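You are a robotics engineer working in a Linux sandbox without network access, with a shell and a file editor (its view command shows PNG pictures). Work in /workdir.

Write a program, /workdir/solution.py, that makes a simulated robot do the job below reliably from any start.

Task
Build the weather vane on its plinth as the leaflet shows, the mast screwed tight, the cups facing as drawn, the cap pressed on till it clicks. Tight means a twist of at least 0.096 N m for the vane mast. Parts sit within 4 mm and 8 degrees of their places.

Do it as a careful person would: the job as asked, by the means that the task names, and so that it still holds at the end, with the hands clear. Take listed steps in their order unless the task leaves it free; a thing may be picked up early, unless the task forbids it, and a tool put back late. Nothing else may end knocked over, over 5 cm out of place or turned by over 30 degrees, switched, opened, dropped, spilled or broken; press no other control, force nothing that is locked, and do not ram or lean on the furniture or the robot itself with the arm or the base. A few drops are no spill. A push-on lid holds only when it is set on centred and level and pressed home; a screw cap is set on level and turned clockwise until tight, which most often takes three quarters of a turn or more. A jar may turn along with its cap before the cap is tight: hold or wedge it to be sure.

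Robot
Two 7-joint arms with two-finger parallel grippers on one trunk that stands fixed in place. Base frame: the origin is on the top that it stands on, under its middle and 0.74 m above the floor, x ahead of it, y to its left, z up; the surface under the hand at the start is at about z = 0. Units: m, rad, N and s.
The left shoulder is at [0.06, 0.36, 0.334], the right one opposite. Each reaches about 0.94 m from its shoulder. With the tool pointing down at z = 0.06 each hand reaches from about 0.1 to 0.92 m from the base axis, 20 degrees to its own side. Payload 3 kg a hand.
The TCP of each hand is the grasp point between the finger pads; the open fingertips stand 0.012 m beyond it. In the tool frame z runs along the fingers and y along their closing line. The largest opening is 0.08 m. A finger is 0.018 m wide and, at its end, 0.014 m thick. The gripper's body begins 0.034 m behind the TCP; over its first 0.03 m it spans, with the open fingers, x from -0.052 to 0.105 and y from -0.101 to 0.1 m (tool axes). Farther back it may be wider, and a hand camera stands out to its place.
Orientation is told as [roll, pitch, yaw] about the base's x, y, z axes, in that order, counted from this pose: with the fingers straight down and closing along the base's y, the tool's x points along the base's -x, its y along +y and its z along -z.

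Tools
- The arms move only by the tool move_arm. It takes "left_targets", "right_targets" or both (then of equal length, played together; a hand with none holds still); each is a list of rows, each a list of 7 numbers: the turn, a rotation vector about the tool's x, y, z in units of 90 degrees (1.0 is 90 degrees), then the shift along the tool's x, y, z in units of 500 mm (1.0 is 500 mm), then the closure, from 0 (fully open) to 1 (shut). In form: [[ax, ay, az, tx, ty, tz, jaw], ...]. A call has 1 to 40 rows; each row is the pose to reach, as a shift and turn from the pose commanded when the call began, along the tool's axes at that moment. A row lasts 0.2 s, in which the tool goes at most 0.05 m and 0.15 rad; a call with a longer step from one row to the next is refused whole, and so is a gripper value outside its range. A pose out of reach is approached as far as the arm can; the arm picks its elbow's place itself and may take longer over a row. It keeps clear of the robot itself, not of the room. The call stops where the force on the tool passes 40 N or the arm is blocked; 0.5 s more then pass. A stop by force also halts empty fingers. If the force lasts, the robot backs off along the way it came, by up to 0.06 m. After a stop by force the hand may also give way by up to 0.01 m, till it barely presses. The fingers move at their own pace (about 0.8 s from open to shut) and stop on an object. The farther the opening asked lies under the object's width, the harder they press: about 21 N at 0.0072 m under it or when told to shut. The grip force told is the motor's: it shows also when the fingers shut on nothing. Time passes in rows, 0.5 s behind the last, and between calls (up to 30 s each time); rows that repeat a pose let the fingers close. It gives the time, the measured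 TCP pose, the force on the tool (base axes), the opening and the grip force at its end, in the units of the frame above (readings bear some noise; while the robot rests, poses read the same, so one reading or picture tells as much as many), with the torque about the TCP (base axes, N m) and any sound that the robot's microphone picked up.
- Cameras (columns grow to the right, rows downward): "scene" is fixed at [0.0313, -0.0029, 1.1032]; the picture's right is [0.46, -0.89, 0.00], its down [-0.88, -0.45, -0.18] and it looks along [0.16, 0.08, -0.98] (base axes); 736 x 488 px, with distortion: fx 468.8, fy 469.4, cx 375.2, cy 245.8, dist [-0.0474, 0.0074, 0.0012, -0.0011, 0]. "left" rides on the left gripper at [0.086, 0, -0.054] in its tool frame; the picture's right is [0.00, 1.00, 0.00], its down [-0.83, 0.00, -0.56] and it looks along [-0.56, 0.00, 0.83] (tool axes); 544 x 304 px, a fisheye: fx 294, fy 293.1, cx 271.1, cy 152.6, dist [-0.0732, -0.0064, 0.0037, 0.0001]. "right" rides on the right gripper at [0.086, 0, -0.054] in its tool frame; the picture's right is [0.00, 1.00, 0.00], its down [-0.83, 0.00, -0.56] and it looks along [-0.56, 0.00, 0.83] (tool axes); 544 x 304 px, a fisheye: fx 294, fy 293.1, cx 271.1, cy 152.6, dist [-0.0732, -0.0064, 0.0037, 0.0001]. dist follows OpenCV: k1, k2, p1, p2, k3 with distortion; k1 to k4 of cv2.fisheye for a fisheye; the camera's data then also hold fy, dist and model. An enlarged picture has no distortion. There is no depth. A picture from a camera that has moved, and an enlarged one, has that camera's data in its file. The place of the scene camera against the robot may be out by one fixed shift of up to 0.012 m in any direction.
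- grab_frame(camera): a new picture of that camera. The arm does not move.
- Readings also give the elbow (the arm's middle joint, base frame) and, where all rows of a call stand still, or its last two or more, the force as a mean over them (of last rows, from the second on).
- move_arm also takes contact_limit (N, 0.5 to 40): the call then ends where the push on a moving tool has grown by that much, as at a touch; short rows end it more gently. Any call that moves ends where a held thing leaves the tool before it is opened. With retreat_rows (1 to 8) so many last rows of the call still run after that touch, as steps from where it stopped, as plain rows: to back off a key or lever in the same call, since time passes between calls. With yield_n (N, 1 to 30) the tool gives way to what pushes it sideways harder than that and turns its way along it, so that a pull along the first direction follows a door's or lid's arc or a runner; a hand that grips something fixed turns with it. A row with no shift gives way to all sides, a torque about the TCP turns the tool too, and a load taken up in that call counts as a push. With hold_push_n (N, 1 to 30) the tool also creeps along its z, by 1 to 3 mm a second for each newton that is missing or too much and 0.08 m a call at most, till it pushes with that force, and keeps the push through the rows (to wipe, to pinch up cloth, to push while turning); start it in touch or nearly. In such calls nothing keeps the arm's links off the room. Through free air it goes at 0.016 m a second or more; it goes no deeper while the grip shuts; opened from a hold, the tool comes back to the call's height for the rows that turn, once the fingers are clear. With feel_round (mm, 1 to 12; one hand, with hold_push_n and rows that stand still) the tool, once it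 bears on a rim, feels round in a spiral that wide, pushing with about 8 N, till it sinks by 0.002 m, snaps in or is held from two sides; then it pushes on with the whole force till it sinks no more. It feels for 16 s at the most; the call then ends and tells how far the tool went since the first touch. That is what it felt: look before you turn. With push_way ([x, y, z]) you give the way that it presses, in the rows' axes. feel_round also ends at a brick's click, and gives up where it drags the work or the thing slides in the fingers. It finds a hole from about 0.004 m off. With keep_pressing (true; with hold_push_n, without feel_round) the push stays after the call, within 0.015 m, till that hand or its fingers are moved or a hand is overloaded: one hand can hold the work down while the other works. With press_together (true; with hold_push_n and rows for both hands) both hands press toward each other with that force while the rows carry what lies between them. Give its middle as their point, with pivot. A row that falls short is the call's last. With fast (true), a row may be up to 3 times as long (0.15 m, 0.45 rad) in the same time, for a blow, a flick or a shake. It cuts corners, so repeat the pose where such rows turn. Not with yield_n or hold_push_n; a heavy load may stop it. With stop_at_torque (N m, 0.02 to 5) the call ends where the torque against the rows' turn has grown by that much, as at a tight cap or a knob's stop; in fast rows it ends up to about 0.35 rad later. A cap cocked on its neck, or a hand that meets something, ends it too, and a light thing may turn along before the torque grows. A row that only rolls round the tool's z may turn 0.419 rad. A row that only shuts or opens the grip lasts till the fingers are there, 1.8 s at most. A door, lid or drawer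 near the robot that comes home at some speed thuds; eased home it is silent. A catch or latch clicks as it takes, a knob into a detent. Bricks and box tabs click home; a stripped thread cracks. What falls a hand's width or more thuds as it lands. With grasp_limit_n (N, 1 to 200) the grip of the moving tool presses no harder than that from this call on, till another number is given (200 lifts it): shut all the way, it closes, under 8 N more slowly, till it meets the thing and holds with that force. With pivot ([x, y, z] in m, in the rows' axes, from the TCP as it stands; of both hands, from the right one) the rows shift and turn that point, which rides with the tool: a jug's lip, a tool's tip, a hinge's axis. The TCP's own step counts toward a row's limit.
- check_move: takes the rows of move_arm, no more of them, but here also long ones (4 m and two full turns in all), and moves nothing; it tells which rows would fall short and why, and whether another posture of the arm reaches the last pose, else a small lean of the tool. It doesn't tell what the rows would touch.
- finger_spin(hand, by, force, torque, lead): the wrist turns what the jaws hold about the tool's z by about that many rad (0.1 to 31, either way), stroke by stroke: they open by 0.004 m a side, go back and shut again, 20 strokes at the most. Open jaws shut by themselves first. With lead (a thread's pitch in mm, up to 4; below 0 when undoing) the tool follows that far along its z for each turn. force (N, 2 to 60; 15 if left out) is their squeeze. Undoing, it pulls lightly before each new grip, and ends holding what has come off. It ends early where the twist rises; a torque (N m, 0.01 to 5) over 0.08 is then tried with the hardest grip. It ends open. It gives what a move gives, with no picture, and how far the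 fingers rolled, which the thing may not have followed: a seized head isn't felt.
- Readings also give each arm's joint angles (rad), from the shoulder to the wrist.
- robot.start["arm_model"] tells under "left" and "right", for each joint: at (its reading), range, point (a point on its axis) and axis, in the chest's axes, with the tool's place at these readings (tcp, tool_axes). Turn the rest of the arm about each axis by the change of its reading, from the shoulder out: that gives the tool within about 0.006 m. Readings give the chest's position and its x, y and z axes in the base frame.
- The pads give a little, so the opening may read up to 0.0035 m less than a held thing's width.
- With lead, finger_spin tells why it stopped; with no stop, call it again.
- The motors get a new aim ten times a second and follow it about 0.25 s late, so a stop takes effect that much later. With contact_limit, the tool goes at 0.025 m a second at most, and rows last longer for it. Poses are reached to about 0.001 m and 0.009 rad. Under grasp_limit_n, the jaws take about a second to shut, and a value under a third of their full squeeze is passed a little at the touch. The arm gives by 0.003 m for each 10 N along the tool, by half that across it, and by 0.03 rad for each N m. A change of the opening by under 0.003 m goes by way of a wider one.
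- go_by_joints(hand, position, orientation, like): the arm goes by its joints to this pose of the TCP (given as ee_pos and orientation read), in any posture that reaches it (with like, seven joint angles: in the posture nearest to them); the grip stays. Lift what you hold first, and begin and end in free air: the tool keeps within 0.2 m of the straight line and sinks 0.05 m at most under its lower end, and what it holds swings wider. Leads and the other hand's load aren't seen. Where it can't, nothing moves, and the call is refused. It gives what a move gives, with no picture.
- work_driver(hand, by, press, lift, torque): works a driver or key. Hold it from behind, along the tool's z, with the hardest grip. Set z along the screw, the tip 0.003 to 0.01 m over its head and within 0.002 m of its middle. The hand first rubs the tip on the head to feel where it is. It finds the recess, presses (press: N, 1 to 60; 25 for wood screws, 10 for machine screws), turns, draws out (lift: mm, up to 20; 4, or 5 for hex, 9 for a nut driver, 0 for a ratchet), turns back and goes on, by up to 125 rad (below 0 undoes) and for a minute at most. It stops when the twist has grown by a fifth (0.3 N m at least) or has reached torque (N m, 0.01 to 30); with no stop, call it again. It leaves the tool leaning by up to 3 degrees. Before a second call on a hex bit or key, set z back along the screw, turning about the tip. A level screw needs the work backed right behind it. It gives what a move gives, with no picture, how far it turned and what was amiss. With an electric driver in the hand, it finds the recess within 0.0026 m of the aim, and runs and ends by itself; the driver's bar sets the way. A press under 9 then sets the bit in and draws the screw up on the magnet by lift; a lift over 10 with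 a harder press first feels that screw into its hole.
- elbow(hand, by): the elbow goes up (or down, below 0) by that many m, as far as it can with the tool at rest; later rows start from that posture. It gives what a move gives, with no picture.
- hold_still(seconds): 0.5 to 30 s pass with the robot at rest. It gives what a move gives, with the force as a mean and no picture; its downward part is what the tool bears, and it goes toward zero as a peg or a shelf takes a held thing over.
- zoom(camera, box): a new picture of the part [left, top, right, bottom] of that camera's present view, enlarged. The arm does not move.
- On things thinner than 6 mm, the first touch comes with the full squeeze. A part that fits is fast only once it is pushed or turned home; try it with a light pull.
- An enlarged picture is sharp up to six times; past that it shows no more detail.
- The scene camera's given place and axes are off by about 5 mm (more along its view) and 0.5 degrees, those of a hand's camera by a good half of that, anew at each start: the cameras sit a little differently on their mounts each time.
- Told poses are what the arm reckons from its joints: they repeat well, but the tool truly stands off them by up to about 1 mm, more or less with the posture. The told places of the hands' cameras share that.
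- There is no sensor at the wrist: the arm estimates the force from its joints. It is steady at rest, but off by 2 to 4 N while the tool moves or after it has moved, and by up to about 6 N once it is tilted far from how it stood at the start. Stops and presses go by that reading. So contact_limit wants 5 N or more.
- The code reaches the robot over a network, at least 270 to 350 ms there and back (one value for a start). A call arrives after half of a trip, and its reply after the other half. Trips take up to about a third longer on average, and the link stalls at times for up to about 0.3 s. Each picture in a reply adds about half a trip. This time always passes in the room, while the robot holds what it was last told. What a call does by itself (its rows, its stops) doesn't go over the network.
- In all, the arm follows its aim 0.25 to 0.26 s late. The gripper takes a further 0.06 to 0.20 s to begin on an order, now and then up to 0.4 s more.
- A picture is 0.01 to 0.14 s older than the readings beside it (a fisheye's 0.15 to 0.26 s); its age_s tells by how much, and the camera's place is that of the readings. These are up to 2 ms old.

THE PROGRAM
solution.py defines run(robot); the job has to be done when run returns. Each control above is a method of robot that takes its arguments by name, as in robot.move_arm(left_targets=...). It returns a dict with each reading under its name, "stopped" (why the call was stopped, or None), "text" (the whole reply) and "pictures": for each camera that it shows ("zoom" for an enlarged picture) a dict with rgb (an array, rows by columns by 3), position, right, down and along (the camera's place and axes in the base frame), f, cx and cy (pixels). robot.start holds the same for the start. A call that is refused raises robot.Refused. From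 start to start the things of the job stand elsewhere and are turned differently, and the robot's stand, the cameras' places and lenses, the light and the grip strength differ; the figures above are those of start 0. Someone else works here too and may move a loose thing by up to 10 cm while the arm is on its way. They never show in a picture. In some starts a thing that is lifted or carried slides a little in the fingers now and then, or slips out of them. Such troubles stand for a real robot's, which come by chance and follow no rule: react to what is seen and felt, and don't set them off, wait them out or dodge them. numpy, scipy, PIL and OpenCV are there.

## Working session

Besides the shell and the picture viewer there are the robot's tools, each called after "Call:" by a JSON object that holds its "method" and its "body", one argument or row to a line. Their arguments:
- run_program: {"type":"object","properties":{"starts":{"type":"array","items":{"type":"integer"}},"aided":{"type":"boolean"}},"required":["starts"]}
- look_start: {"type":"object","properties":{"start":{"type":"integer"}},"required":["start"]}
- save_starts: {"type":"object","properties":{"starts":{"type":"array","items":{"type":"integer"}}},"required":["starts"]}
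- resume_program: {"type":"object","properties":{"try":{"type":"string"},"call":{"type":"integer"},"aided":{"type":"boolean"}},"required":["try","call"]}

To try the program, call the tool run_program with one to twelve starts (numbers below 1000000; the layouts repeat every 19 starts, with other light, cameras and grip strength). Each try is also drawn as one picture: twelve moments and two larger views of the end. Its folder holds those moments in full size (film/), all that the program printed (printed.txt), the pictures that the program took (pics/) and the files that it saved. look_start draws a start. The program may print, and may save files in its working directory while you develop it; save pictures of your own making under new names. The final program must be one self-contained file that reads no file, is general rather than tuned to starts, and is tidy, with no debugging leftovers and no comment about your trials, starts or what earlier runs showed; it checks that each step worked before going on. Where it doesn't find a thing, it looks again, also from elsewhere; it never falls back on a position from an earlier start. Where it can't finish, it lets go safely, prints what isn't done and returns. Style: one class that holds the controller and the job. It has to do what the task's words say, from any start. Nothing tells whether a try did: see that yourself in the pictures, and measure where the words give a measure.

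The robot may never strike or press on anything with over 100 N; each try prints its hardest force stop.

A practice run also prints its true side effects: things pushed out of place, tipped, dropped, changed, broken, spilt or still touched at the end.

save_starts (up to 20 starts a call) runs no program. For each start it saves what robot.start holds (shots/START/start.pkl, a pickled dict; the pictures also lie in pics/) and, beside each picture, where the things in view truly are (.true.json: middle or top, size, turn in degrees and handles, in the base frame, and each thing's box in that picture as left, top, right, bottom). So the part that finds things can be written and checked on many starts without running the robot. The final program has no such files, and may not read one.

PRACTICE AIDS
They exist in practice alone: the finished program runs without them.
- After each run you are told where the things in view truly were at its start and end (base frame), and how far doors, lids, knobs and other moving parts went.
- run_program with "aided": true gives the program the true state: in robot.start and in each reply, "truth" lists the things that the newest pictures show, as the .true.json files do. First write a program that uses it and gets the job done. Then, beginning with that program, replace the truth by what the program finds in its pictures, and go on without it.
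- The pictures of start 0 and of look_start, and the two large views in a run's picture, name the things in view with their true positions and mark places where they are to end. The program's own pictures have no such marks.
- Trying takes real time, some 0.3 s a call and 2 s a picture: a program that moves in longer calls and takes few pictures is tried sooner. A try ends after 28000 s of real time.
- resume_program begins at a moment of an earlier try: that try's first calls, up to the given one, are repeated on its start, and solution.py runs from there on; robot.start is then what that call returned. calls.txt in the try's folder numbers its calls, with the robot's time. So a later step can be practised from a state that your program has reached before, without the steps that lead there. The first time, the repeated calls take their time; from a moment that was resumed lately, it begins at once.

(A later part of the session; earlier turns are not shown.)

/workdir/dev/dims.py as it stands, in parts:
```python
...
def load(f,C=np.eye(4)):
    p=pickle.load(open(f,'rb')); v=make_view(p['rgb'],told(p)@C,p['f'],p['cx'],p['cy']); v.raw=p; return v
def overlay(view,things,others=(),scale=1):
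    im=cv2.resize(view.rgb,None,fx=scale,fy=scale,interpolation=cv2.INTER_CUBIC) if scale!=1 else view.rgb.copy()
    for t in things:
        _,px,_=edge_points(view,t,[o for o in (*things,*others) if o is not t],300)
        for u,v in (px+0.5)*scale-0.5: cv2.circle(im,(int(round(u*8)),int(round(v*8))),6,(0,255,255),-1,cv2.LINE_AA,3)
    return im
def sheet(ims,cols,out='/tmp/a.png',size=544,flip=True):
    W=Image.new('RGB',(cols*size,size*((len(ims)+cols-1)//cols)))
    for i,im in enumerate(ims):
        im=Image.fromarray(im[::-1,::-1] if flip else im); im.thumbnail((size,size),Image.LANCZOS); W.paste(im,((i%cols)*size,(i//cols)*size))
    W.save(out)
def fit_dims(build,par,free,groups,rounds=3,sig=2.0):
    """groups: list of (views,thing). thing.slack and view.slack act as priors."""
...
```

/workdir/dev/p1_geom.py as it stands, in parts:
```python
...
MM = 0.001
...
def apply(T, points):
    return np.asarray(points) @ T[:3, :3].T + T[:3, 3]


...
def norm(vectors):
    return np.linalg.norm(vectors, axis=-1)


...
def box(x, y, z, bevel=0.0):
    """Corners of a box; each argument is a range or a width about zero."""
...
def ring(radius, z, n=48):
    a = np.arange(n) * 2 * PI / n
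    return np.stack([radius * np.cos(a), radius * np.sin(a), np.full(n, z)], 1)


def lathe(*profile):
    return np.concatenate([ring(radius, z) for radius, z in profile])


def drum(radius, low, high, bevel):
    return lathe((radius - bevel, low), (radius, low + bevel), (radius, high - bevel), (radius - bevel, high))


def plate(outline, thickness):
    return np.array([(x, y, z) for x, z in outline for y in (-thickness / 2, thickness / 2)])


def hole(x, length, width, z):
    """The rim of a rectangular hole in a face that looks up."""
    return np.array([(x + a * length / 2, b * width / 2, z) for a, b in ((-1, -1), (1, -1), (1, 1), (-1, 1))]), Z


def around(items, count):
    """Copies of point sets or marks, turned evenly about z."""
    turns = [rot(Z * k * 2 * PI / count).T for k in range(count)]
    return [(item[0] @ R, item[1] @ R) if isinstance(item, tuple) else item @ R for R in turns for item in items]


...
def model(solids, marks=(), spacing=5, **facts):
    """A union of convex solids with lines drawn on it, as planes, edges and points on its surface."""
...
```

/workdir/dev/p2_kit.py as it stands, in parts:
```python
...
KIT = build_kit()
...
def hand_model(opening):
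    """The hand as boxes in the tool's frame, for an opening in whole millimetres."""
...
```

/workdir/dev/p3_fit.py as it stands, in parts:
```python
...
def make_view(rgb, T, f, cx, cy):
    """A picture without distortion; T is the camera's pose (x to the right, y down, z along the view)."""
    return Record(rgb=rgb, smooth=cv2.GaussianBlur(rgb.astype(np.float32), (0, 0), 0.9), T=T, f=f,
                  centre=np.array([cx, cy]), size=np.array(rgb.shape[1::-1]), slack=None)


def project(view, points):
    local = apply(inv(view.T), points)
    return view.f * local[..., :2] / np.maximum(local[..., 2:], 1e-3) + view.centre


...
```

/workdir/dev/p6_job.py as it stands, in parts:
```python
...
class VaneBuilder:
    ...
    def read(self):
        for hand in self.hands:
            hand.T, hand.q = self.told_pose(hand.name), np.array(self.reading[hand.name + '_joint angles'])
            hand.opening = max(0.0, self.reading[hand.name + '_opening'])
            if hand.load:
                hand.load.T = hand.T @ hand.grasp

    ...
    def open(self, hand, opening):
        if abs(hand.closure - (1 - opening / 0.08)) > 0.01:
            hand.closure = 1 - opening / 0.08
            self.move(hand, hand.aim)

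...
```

View /tmp/a.png

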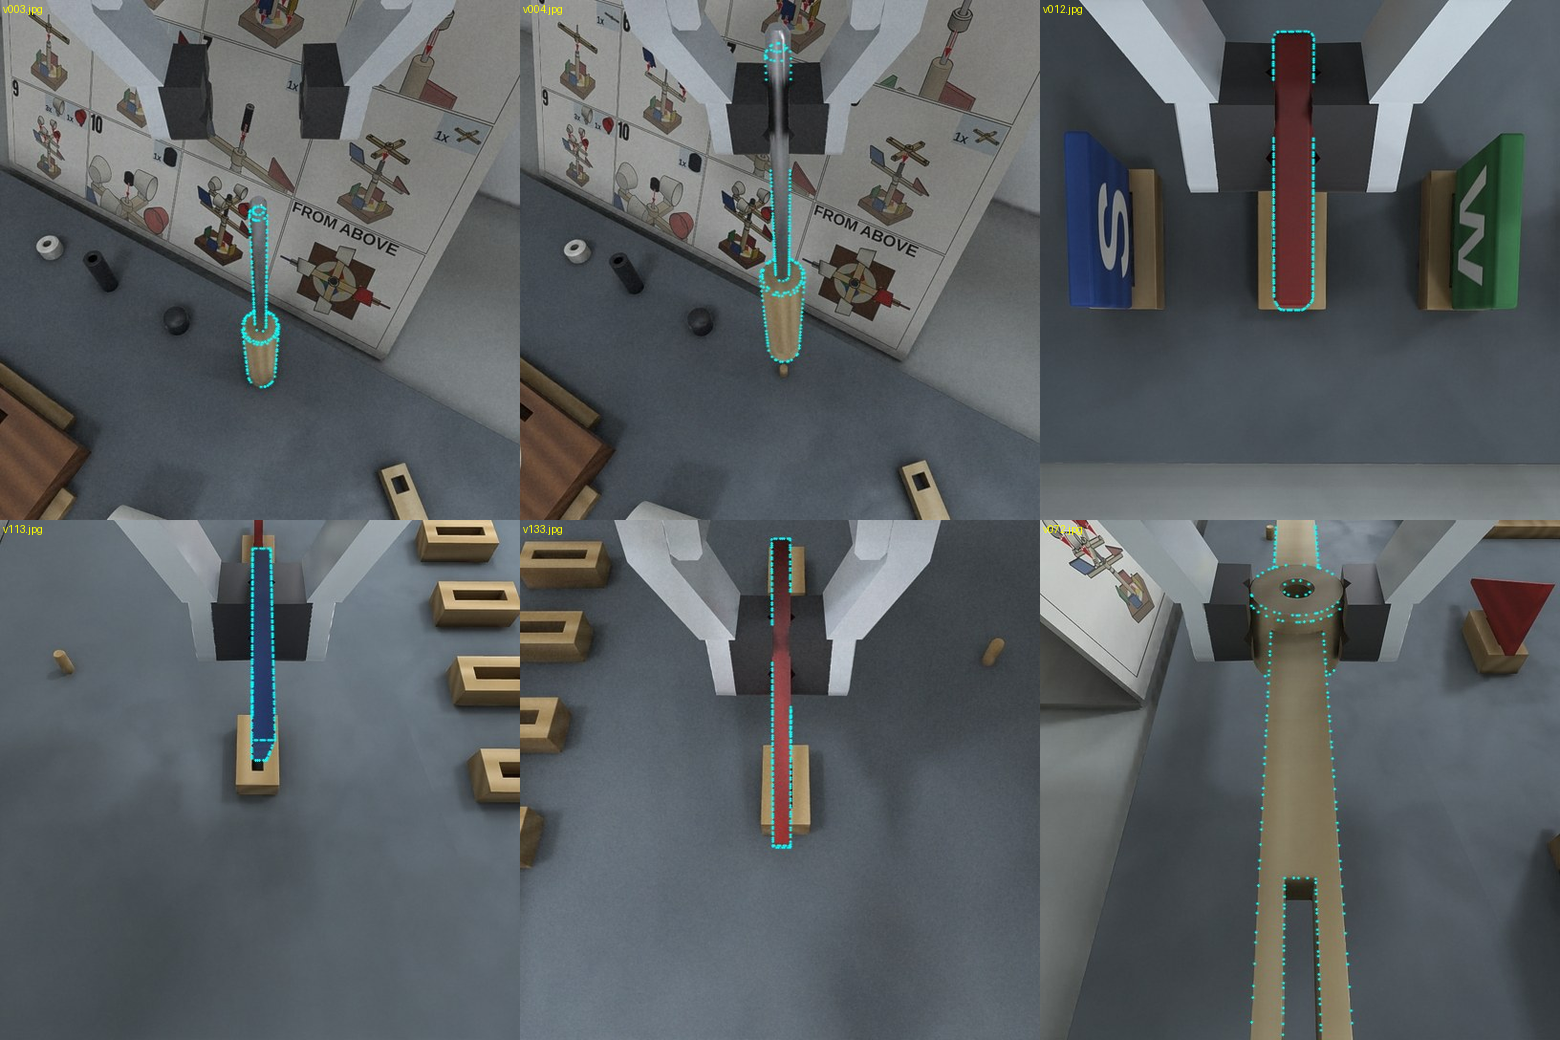

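```bash
cd /workdir; cat > dev/tmp/d2.py <<'E'
exec(open('/workdir/dev/dims.py').read()); exec(open('/workdir/dev/p2_kit.py').read())
def sl(a,b): return np.r_[[a*MM]*3,np.radians([b]*3)]
def grp(run,n,k=0):
    d=pickle.load(open(f'/workdir/runs/{run}/v{n:03d}.pkl','rb'))
    vs=[make_view(cv2.imdecode(j,1),T,f,*c) for T,f,c,j in d['views']]
    if len(vs)>1: vs[1].slack=sl(0.8,0.12)
    name,T=d['things'][k]
    t=Record(name=name,T0=T,T=T,slack=sl(1.5,1.5))
    t.others=[Record(model=hand_model(round(o/MM)),T=h) for h,o in d['hands']]+[Record(model=KIT[nm],T=TT) for nm,TT in d['world'] if TT is not None and norm(TT[:3,3]-T[:3,3])>1e-4]
    return vs,t
def show(gs,out='/tmp/a.png',cols=4,size=400):
    sheet([overlay(v,[t],t.others) for vs,t in gs for v in vs[-1:]],cols,out,size)
if __name__=='__main__':
  R='010_start9'; allg=[]
  def tile(W=40,H=38,t=6,tw=26,tab=9,b=1): return model([box(W,t,(tab-9,38),b),box(tw,t,(-9,tab-8))])
  gs=[grp(R,n) for n in (13,14,21,23,42,44,55)]
  fit_dims(tile,dict(W=40,t=6,tw=26,tab=10,b=1),['W','t','tw','tab','b'],gs); allg+=gs[::4]
  def fin(a=-30,b=25,c=3,d=-46,tab=9,l=-10,r=10,t=4): return model([plate([(a,tab-9),(b,tab-9),(c,39),(d,39)],t),box((l,r),t,(-9,tab-9))])
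  gs=[grp(R,n) for n in (114,115,117,119,121)]
  fit_dims(fin,dict(a=-30,b=25,c=3,d=-46,tab=9.5,l=-10,r=10),['a','b','c','d','tab','l','r'],gs); allg+=gs[::4]
  def head(a=-18,b=42,c=1.5,d=-18,tab=9,l=-10,r=10,t=4,H=33): return model([plate([(a,tab-9),(b,tab-9),(b,tab-9+c),(d,H)],t),box((l,r),t,(-9,tab-9))])
  gs=[grp(R,n) for n in (134,135,137,139,141)]
  fit_dims(head,dict(a=-18,b=42,c=1.5,d=-18,tab=9.5,l=-10,r=10,H=33),['a','b','c','d','tab','l','r','H'],gs); allg+=gs[::4]
  show(allg,cols=3,size=500)
E
time python3 dev/tmp/d2.py
```

```text
W=40.02(0.07) t=6.06(0.02) tw=26.09(0.07) tab=10.41(0.07) b=1.13(0.07) med 0.21
a=-29.61(0.06) b=26.19(0.10) c=3.34(0.10) d=-45.71(0.15) tab=9.07(0.06) l=-9.72(0.09) r=10.21(0.09) med 0.19
a=-17.64(0.12) b=42.06(0.18) c=1.78(0.24) d=-17.90(0.13) tab=9.73(0.07) l=-9.61(0.15) r=10.17(0.17) H=32.96(0.12) med 0.15
real	0m9.048s
user	0m16.011s
sys	0m0.244s
```

View /tmp/a.png

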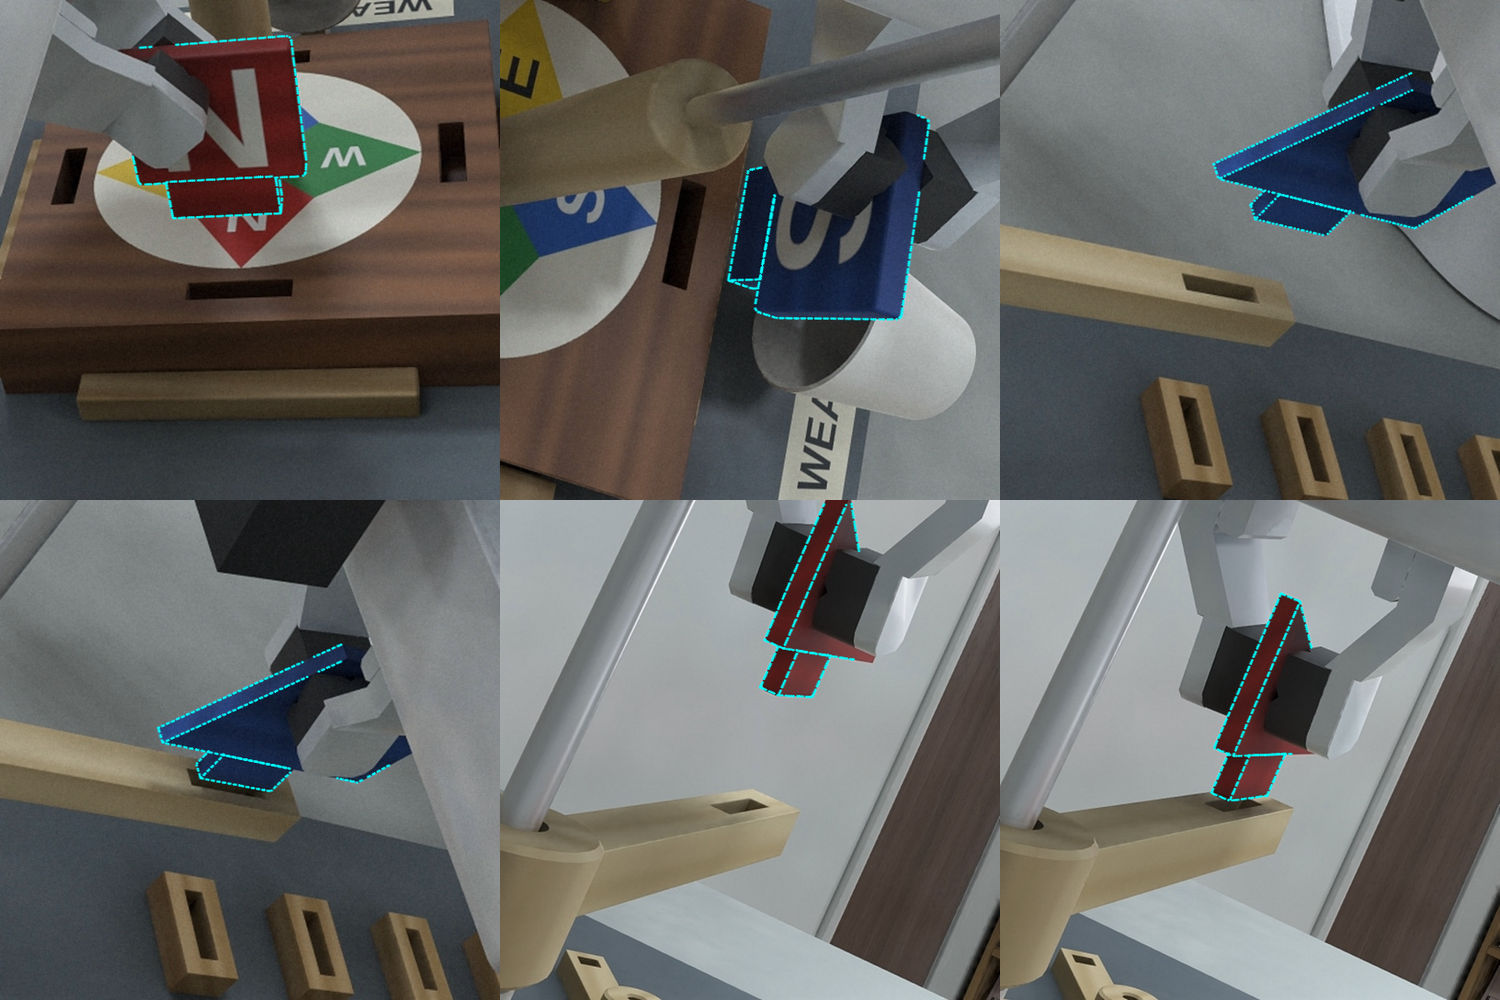

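```bash
cd /workdir; cat > dev/tmp/d3.py <<'E'
__name__='x'
exec(open('/workdir/dev/tmp/d2.py').read())
R='010_start9'; allg=[]
def fin(a=-30,b=25,c=3,d=-46,tab=9,l=-10,r=10,t=4,H=48): return model([plate([(a,tab-9),(b,tab-9),(c,H-9),(d,H-9)],t),box((l,r),t,(-9,tab-9))])
for init in (dict(a=-30,b=26,c=4,d=-45,tab=10,H=48),dict(a=-29,b=26,c=3,d=-46,tab=9,H=48)):
  gs=[grp(R,n) for n in (114,115,117,119,121,124,126,128)]+[grp(R,112)]
  fit_dims(fin,init,list(init),gs,rounds=5)
def head(a=-18,b=42,c=1.5,d=-18,tab=9,l=-10,r=10,t=4,H=33): return model([plate([(a,tab-9),(b,tab-9),(b,tab-9+c),(d,H)],t),box((l,r),t,(-9,tab-9))])
gs=[grp(R,n) for n in (134,135,137,139,141,145,150,155)]+[grp(R,132)]
fit_dims(head,dict(a=-18,b=42,c=1.5,d=-18,tab=10,H=33),['a','b','c','d','tab','H'],gs,rounds=5)
def mast(post=84,r=10,b=1,s=3,H=192,tb=1.2,b0=0.01): return model([lathe((r-b0,0),(r,b0),(r,post-b),(r-b,post)),lathe((s,post),(s,H-1.5),(s-tb,H))])
gs=[grp(R,n) for n in (3,4,5,6,7)]+[grp(R,n,1) for n in (62,63,64)]+[grp('010_start3',3)]
for vs,t in gs: t.slack=np.r_[0.002,0.002,0.003,0.02,0.02,0]
fit_dims(mast,dict(post=84,r=10,b=1,s=3,tb=1.2,b0=0.5),['post','r','b','s','tb','b0'],gs,rounds=5); allg+=[gs[0],gs[3],gs[5]]
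def shaft(L=200,w=12,lo=5,hi=16,r=12,H=20,x=80,sl=20.5,sw=4.5,bo=3.4,b=1): return model([box(L,w,(lo,hi)),drum(r,0,H,b)],[hole(x,sl,sw,hi),hole(-x,sl,sw,hi),(ring(bo,H+.01),Z)])
gs=[grp(R,n) for n in (71,72,73,74,75)]+[grp(R,n,1) for n in (114,115,134,135)]
p=dict(L=200,w=12,lo=5,hi=16,r=12,H=20,x=80,sl=20.5,sw=4.5,bo=3.4,b=1)
fit_dims(shaft,p,list(p),gs,rounds=4); allg+=[gs[2],gs[5],gs[7]]
show(allg,cols=3,size=440)
E
time python3 dev/tmp/d3.py; grep -E 'truth (fin|head|shaft)' runs/010_start9/log.txt | tail -n 4;  grep -E 'truth (fin)' runs/010_start9/log.txt | tail -n 3; grep -E 'truth (tile)' runs/010_start9/log.txt | tail -n 2
```

```text
a=-30.14(0.06) b=26.03(0.06) c=3.82(0.08) d=-45.01(0.11) tab=11.06(0.08) H=48.72(0.09) med 0.18
a=-29.44(0.06) b=26.10(0.07) c=3.17(0.07) d=-45.69(0.09) tab=9.06(0.05) H=48.44(0.08) med 0.19
a=-17.92(0.08) b=41.98(0.09) c=1.59(0.17) d=-17.76(0.10) tab=9.99(0.07) H=33.14(0.08) med 0.18
post=84.76(0.04) r=10.02(0.02) b=0.76(0.04) s=2.95(0.02) tb=0.93(0.10) b0=0.79(0.06) med 0.23
L=200.26(0.07) w=11.98(0.03) lo=5.19(0.05) hi=16.09(0.05) r=12.05(0.03) H=20.09(0.04) x=80.08(0.11) sl=20.49(0.19) sw=4.53(0.04) bo=4.19(0.04) b=1.06(0.03) med 0.16
 761.2       truth head [0.313, -0.146, 0.172] -85.0 2 est-true [-0.1  0.4  0.9]
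 761.2       truth shaft [0.304, -0.055, 0.152] -85.0 1 est-true [ 0.4 -0.1  0.5]
 765.3       truth head [0.312, -0.147, 0.17] -85.0 0 est-true [0.3 0.6 0.4]
 765.3       truth shaft [0.304, -0.055, 0.152] -85.0 0 est-true [0.1 0.2 0.7]
 650.8       truth fin [0.299, 0.034, 0.177] -86.0 1 est-true [ 0.5 -0.8  1.9]
 654.3       truth fin [0.299, 0.034, 0.171] -86.0 1 est-true [ 0.1 -0.6  0.6]
 658.4       truth fin [0.298, 0.035, 0.168] -86.0 3 est-true [ 0.8 -0.8  1.1]
 389.3       truth tile [0.306, -0.003, 0.056] 0.0 0 est-true [ 1.   0.2 -0.5]
 393.5       truth tile [0.306, -0.003, 0.056] 0.0 0 est-true [ 0.9  0.4 -0.7]
real	0m43.491s
user	1m18.648s
sys	0m0.315s
```

View /tmp/a.png

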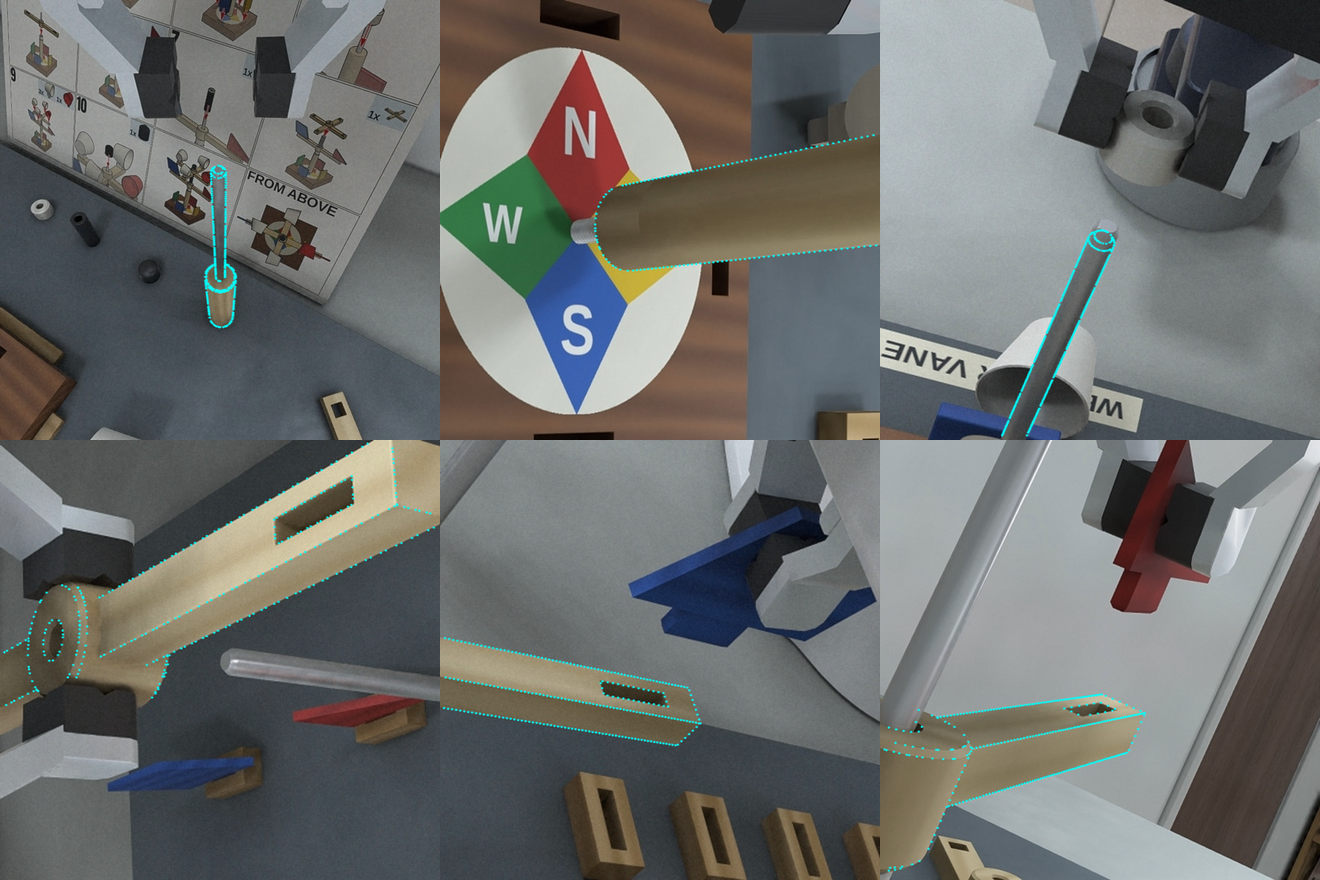

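```bash
cd /workdir; cat > dev/tmp/d4.py <<'E'
__name__='x'
exec(open('/workdir/dev/tmp/d2.py').read())
R='010_start9'; ims=[]
for n,tip in ((114,-5),(124,-5),(134,-5),(145,-5),(13,-5),(42,-5),(21,-5),(55,-5)):
    vs,t=grp(R,n); v=vs[1]; c=project(v,apply(t.T,Z*tip*MM)).astype(int); r=60
    im=np.pad(v.rgb,((r,r),(r,r),(0,0)))[c[1]:c[1]+2*r,c[0]:c[0]+2*r]
    ims.append(cv2.resize((255*(im/255.)**0.6).astype(np.uint8),None,fx=3,fy=3,interpolation=cv2.INTER_CUBIC))
sheet(ims,4,size=360)
E
python3 dev/tmp/d4.py
```

```text
(no output)
```

View /tmp/a.png

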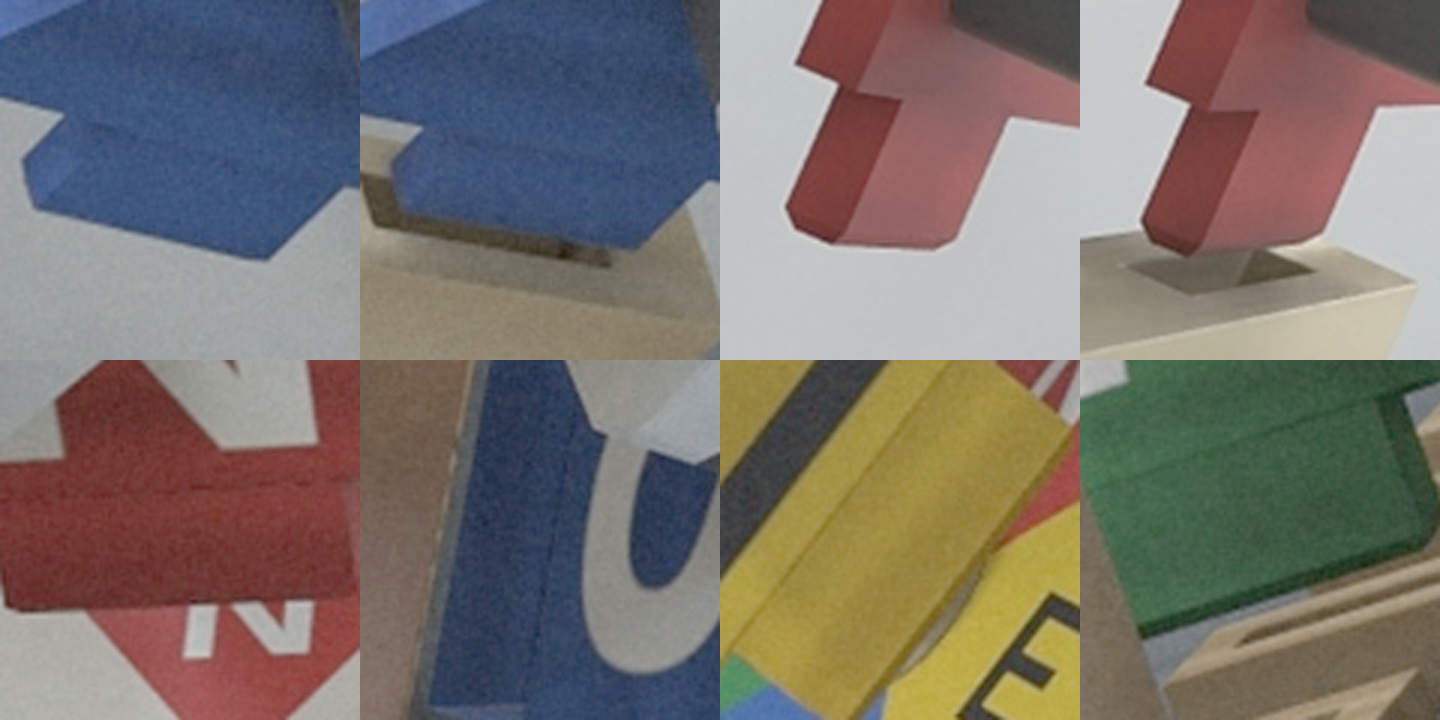

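```bash
cd /workdir; cat > dev/tmp/d3.py <<'E'
__name__='x'
exec(open('/workdir/dev/tmp/d2.py').read())
R='010_start9'
def tabs(w,t,L,ch,cl): return np.concatenate([box(w,t,(-9+cl,L-9)),box(w-2*ch,t-2*ch,(-9,L-9))])
def fin(a=-30,b=25,c=3,d=-46,tab=9,t=4,H=48,ch=.4,cl=1): return model([plate([(a,tab-9),(b,tab-9),(c,H-9),(d,H-9)],t),tabs(20,t,tab,ch,cl)])
init=dict(a=-30,b=26,c=4,d=-45,tab=10,H=48,ch=.4,cl=1)
gs=[grp(R,n) for n in (114,115,117,119,121,124,126,128)]+[grp(R,112)]
fit_dims(fin,init,list(init),gs,rounds=4,sig=0.5)
def head(a=-18,b=42,c=1.5,d=-18,tab=9,t=4,H=42,ch=.4,cl=1): return model([plate([(a,tab-9),(b,tab-9),(b,tab-9+c),(d,H-9)],t),tabs(20,t,tab,ch,cl)])
gs=[grp(R,n) for n in (134,135,137,139,141,145,150,155)]+[grp(R,132)]
init=dict(a=-18,b=42,c=1.5,d=-18,tab=10,H=42,ch=.4,cl=1)
fit_dims(head,init,list(init),gs,rounds=4,sig=0.5)
def tile(W=40,H=47,t=6,tw=26,tab=9,b=1,ch=.4,cl=1): return model([box(W,t,(tab-9,H-9),b),tabs(tw,t,tab+1,ch,cl)])
gs=[grp(R,n) for n in (13,14,21,23,42,44,55)]
init=dict(H=47,tab=11,b=1,ch=.4,cl=1)
fit_dims(tile,init,list(init),gs,rounds=4,sig=0.5)
E
time python3 dev/tmp/d3.py; ls runs/003_start14 | head -50 | tr '\n' ' '; ls runs/007_start0 | tr '\n' ' '; ls dev/tmp | tr '\n' ' '
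```

```text
a=-30.00(0.06) b=26.07(0.05) c=3.89(0.06) d=-44.72(0.07) tab=10.12(0.05) H=48.13(0.06) ch=0.95(0.04) cl=1.40(0.04) med 0.18
a=-17.92(0.06) b=41.93(0.07) c=1.74(0.13) d=-17.96(0.07) tab=10.13(0.05) H=42.27(0.06) ch=0.76(0.07) cl=1.19(0.01) med 0.18
H=47.22(0.07) tab=10.87(0.07) b=1.15(0.06) ch=0.73(0.11) cl=1.08(0.01) med 0.2
bead_a.pkl bead_a.png calls.txt cap_a.pkl cap_a.png cross_a.pkl cross_a.png cross_end.pkl cross_end.png cross_hub.pkl cross_hub.png cross_top.pkl cross_top.png cup_a.pkl cup_a.png cup_b.pkl cup_b.png cup_c.pkl cup_c.png cup_d.pkl cup_d.png film film.png fin_a.pkl fin_a.png head_a.pkl head_a.png holder_a.pkl holder_a.png leaf.pkl leaf.png mast_a.pkl mast_a.png mast_foot.pkl mast_foot.png mast_mid.pkl mast_mid.png mast_tip.pkl mast_tip.png p00.pkl p00.png p01.pkl p01.png p02.pkl p02.png p10.pkl p10.png p11.pkl p11.png p13.pkl calls.txt film film.png leaf.pkl leaf.png left_f20.pkl left_f20.png left_f80_0.pkl left_f80_0.png left_f80_1.pkl left_f80_1.png left_ov.pkl left_ov.png left_ov0.pkl left_ov0.png left_ov1.pkl left_ov1.png left_ov2.pkl left_ov2.png left_pl0.pkl left_pl0.png left_pl1.pkl left_pl1.png left_pl2.pkl left_pl2.png left_pl3.pkl left_pl3.png left_pl4.pkl left_pl4.png left_pl5.pkl left_pl5.png pics printed.txt right_f20.pkl right_f20.png right_f80_0.pkl right_f80_0.png right_f80_1.pkl right_f80_1.png right_ov.pkl right_ov.png right_ov0.pkl right_ov0.png right_ov1.pkl right_ov1.png right_ov2.pkl right_ov2.png right_pl0.pkl right_pl0.png right_pl1.pkl right_pl1.png right_pl2.pkl right_pl2.png right_pl3.pkl right_pl3.png right_pl4.pkl right_pl4.png right_pl5.pkl right_pl5.png solution.py cap.py cups.py cups2.py d1.py d2.py d3.py d4.py fg.py fg2.py fpar.pkl he.pkl he.py he2.pkl he2.py prof.py r1.py t.py w1.py 
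real	0m14.909s
user	0m28.162s
sys	0m0.216s
```

```bash
cd /workdir; cat > dev/tmp/d3.py <<'E'
__name__='x'
exec(open('/workdir/dev/tmp/d2.py').read())
R='010_start9'; allg=[]
def tube(r=9,H=14,b=1.5,bo=4): return model([drum(r,0,H,b)],[(ring(bo,H+.01),Z)])
for init,ns in((dict(r=9,H=14,b=1.5,bo=4),(60,61,62,63,64)),(dict(r=7,H=42,b=.7,bo=4),(161,162,163,164))):
  gs=[grp(R,n) for n in ns]; fit_dims(tube,init,list(init),gs,rounds=4,sig=0.7); allg+=gs[1:3]
def cross(L=152,w=16,hi=10,r=12,H=22,x=66,s=8.4,bo=4,b=1): return model([box(L,w,(0,hi)),box(w,L,(0,hi)),drum(r,0,H,b)],around([hole(x,s,s,hi)],4)+[(ring(bo,H+.01),Z)])
gs=[grp(R,169)]; init=dict(r=12,bo=4,b=1,s=8.4,x=66,w=16); fit_dims(cross,init,list(init),gs,rounds=4,sig=0.7); allg+=gs
ims=[]
for vs,t in allg:
    v=vs[-1]; c=project(v,apply(t.T,t.model.middle)).astype(int); r=110
    im=np.pad(overlay(v,[t],t.others),((r,r),(r,r),(0,0)))[c[1]:c[1]+2*r,c[0]:c[0]+2*r]; ims.append(cv2.resize((255*(im/255.)**0.6).astype(np.uint8),(300,300)))
sheet(ims,5,size=300)
E
time python3 dev/tmp/d3.py; python3 dev/mont.py /tmp/b.png 3 500 180 runs/007_start4/left_ov[012].png runs/007_start4/right_ov[012].png; cat dev/mont.py
```

```text
r=9.01(0.02) H=14.07(0.04) b=1.53(0.02) bo=4.22(0.03) med 0.15
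r=6.96(0.02) H=42.40(0.04) b=0.45(0.02) bo=4.19(0.04) med 0.2
r=12.08(0.12) bo=3.59(0.48) b=1.14(0.14) s=8.31(0.25) x=66.00(0.23) w=16.14(0.10) med 0.1
import sys
from PIL import Image, ImageDraw
# usage: mont.py out cols size rot files...
out,cols,size,rot=sys.argv[1],int(sys.argv[2]),int(sys.argv[3]),int(sys.argv[4]); fs=sys.argv[5:]
ims=[Image.open(f).convert('RGB').rotate(rot) for f in fs]
h=int(size*max(i.height/i.width for i in ims))
W=Image.new('RGB',(cols*size,h*((len(fs)+cols-1)//cols)))
for i,(f,im) in enumerate(zip(fs,ims)):
    im=im.resize((size,int(size*im.height/im.width)),Image.LANCZOS); ImageDraw.Draw(im).text((3,3),f.split('/')[-1],fill=(255,255,0))
    W.paste(im,((i%cols)*size,(i//cols)*h))
W.save(out)
real	0m6.939s
user	0m11.112s
sys	0m0.164s
```

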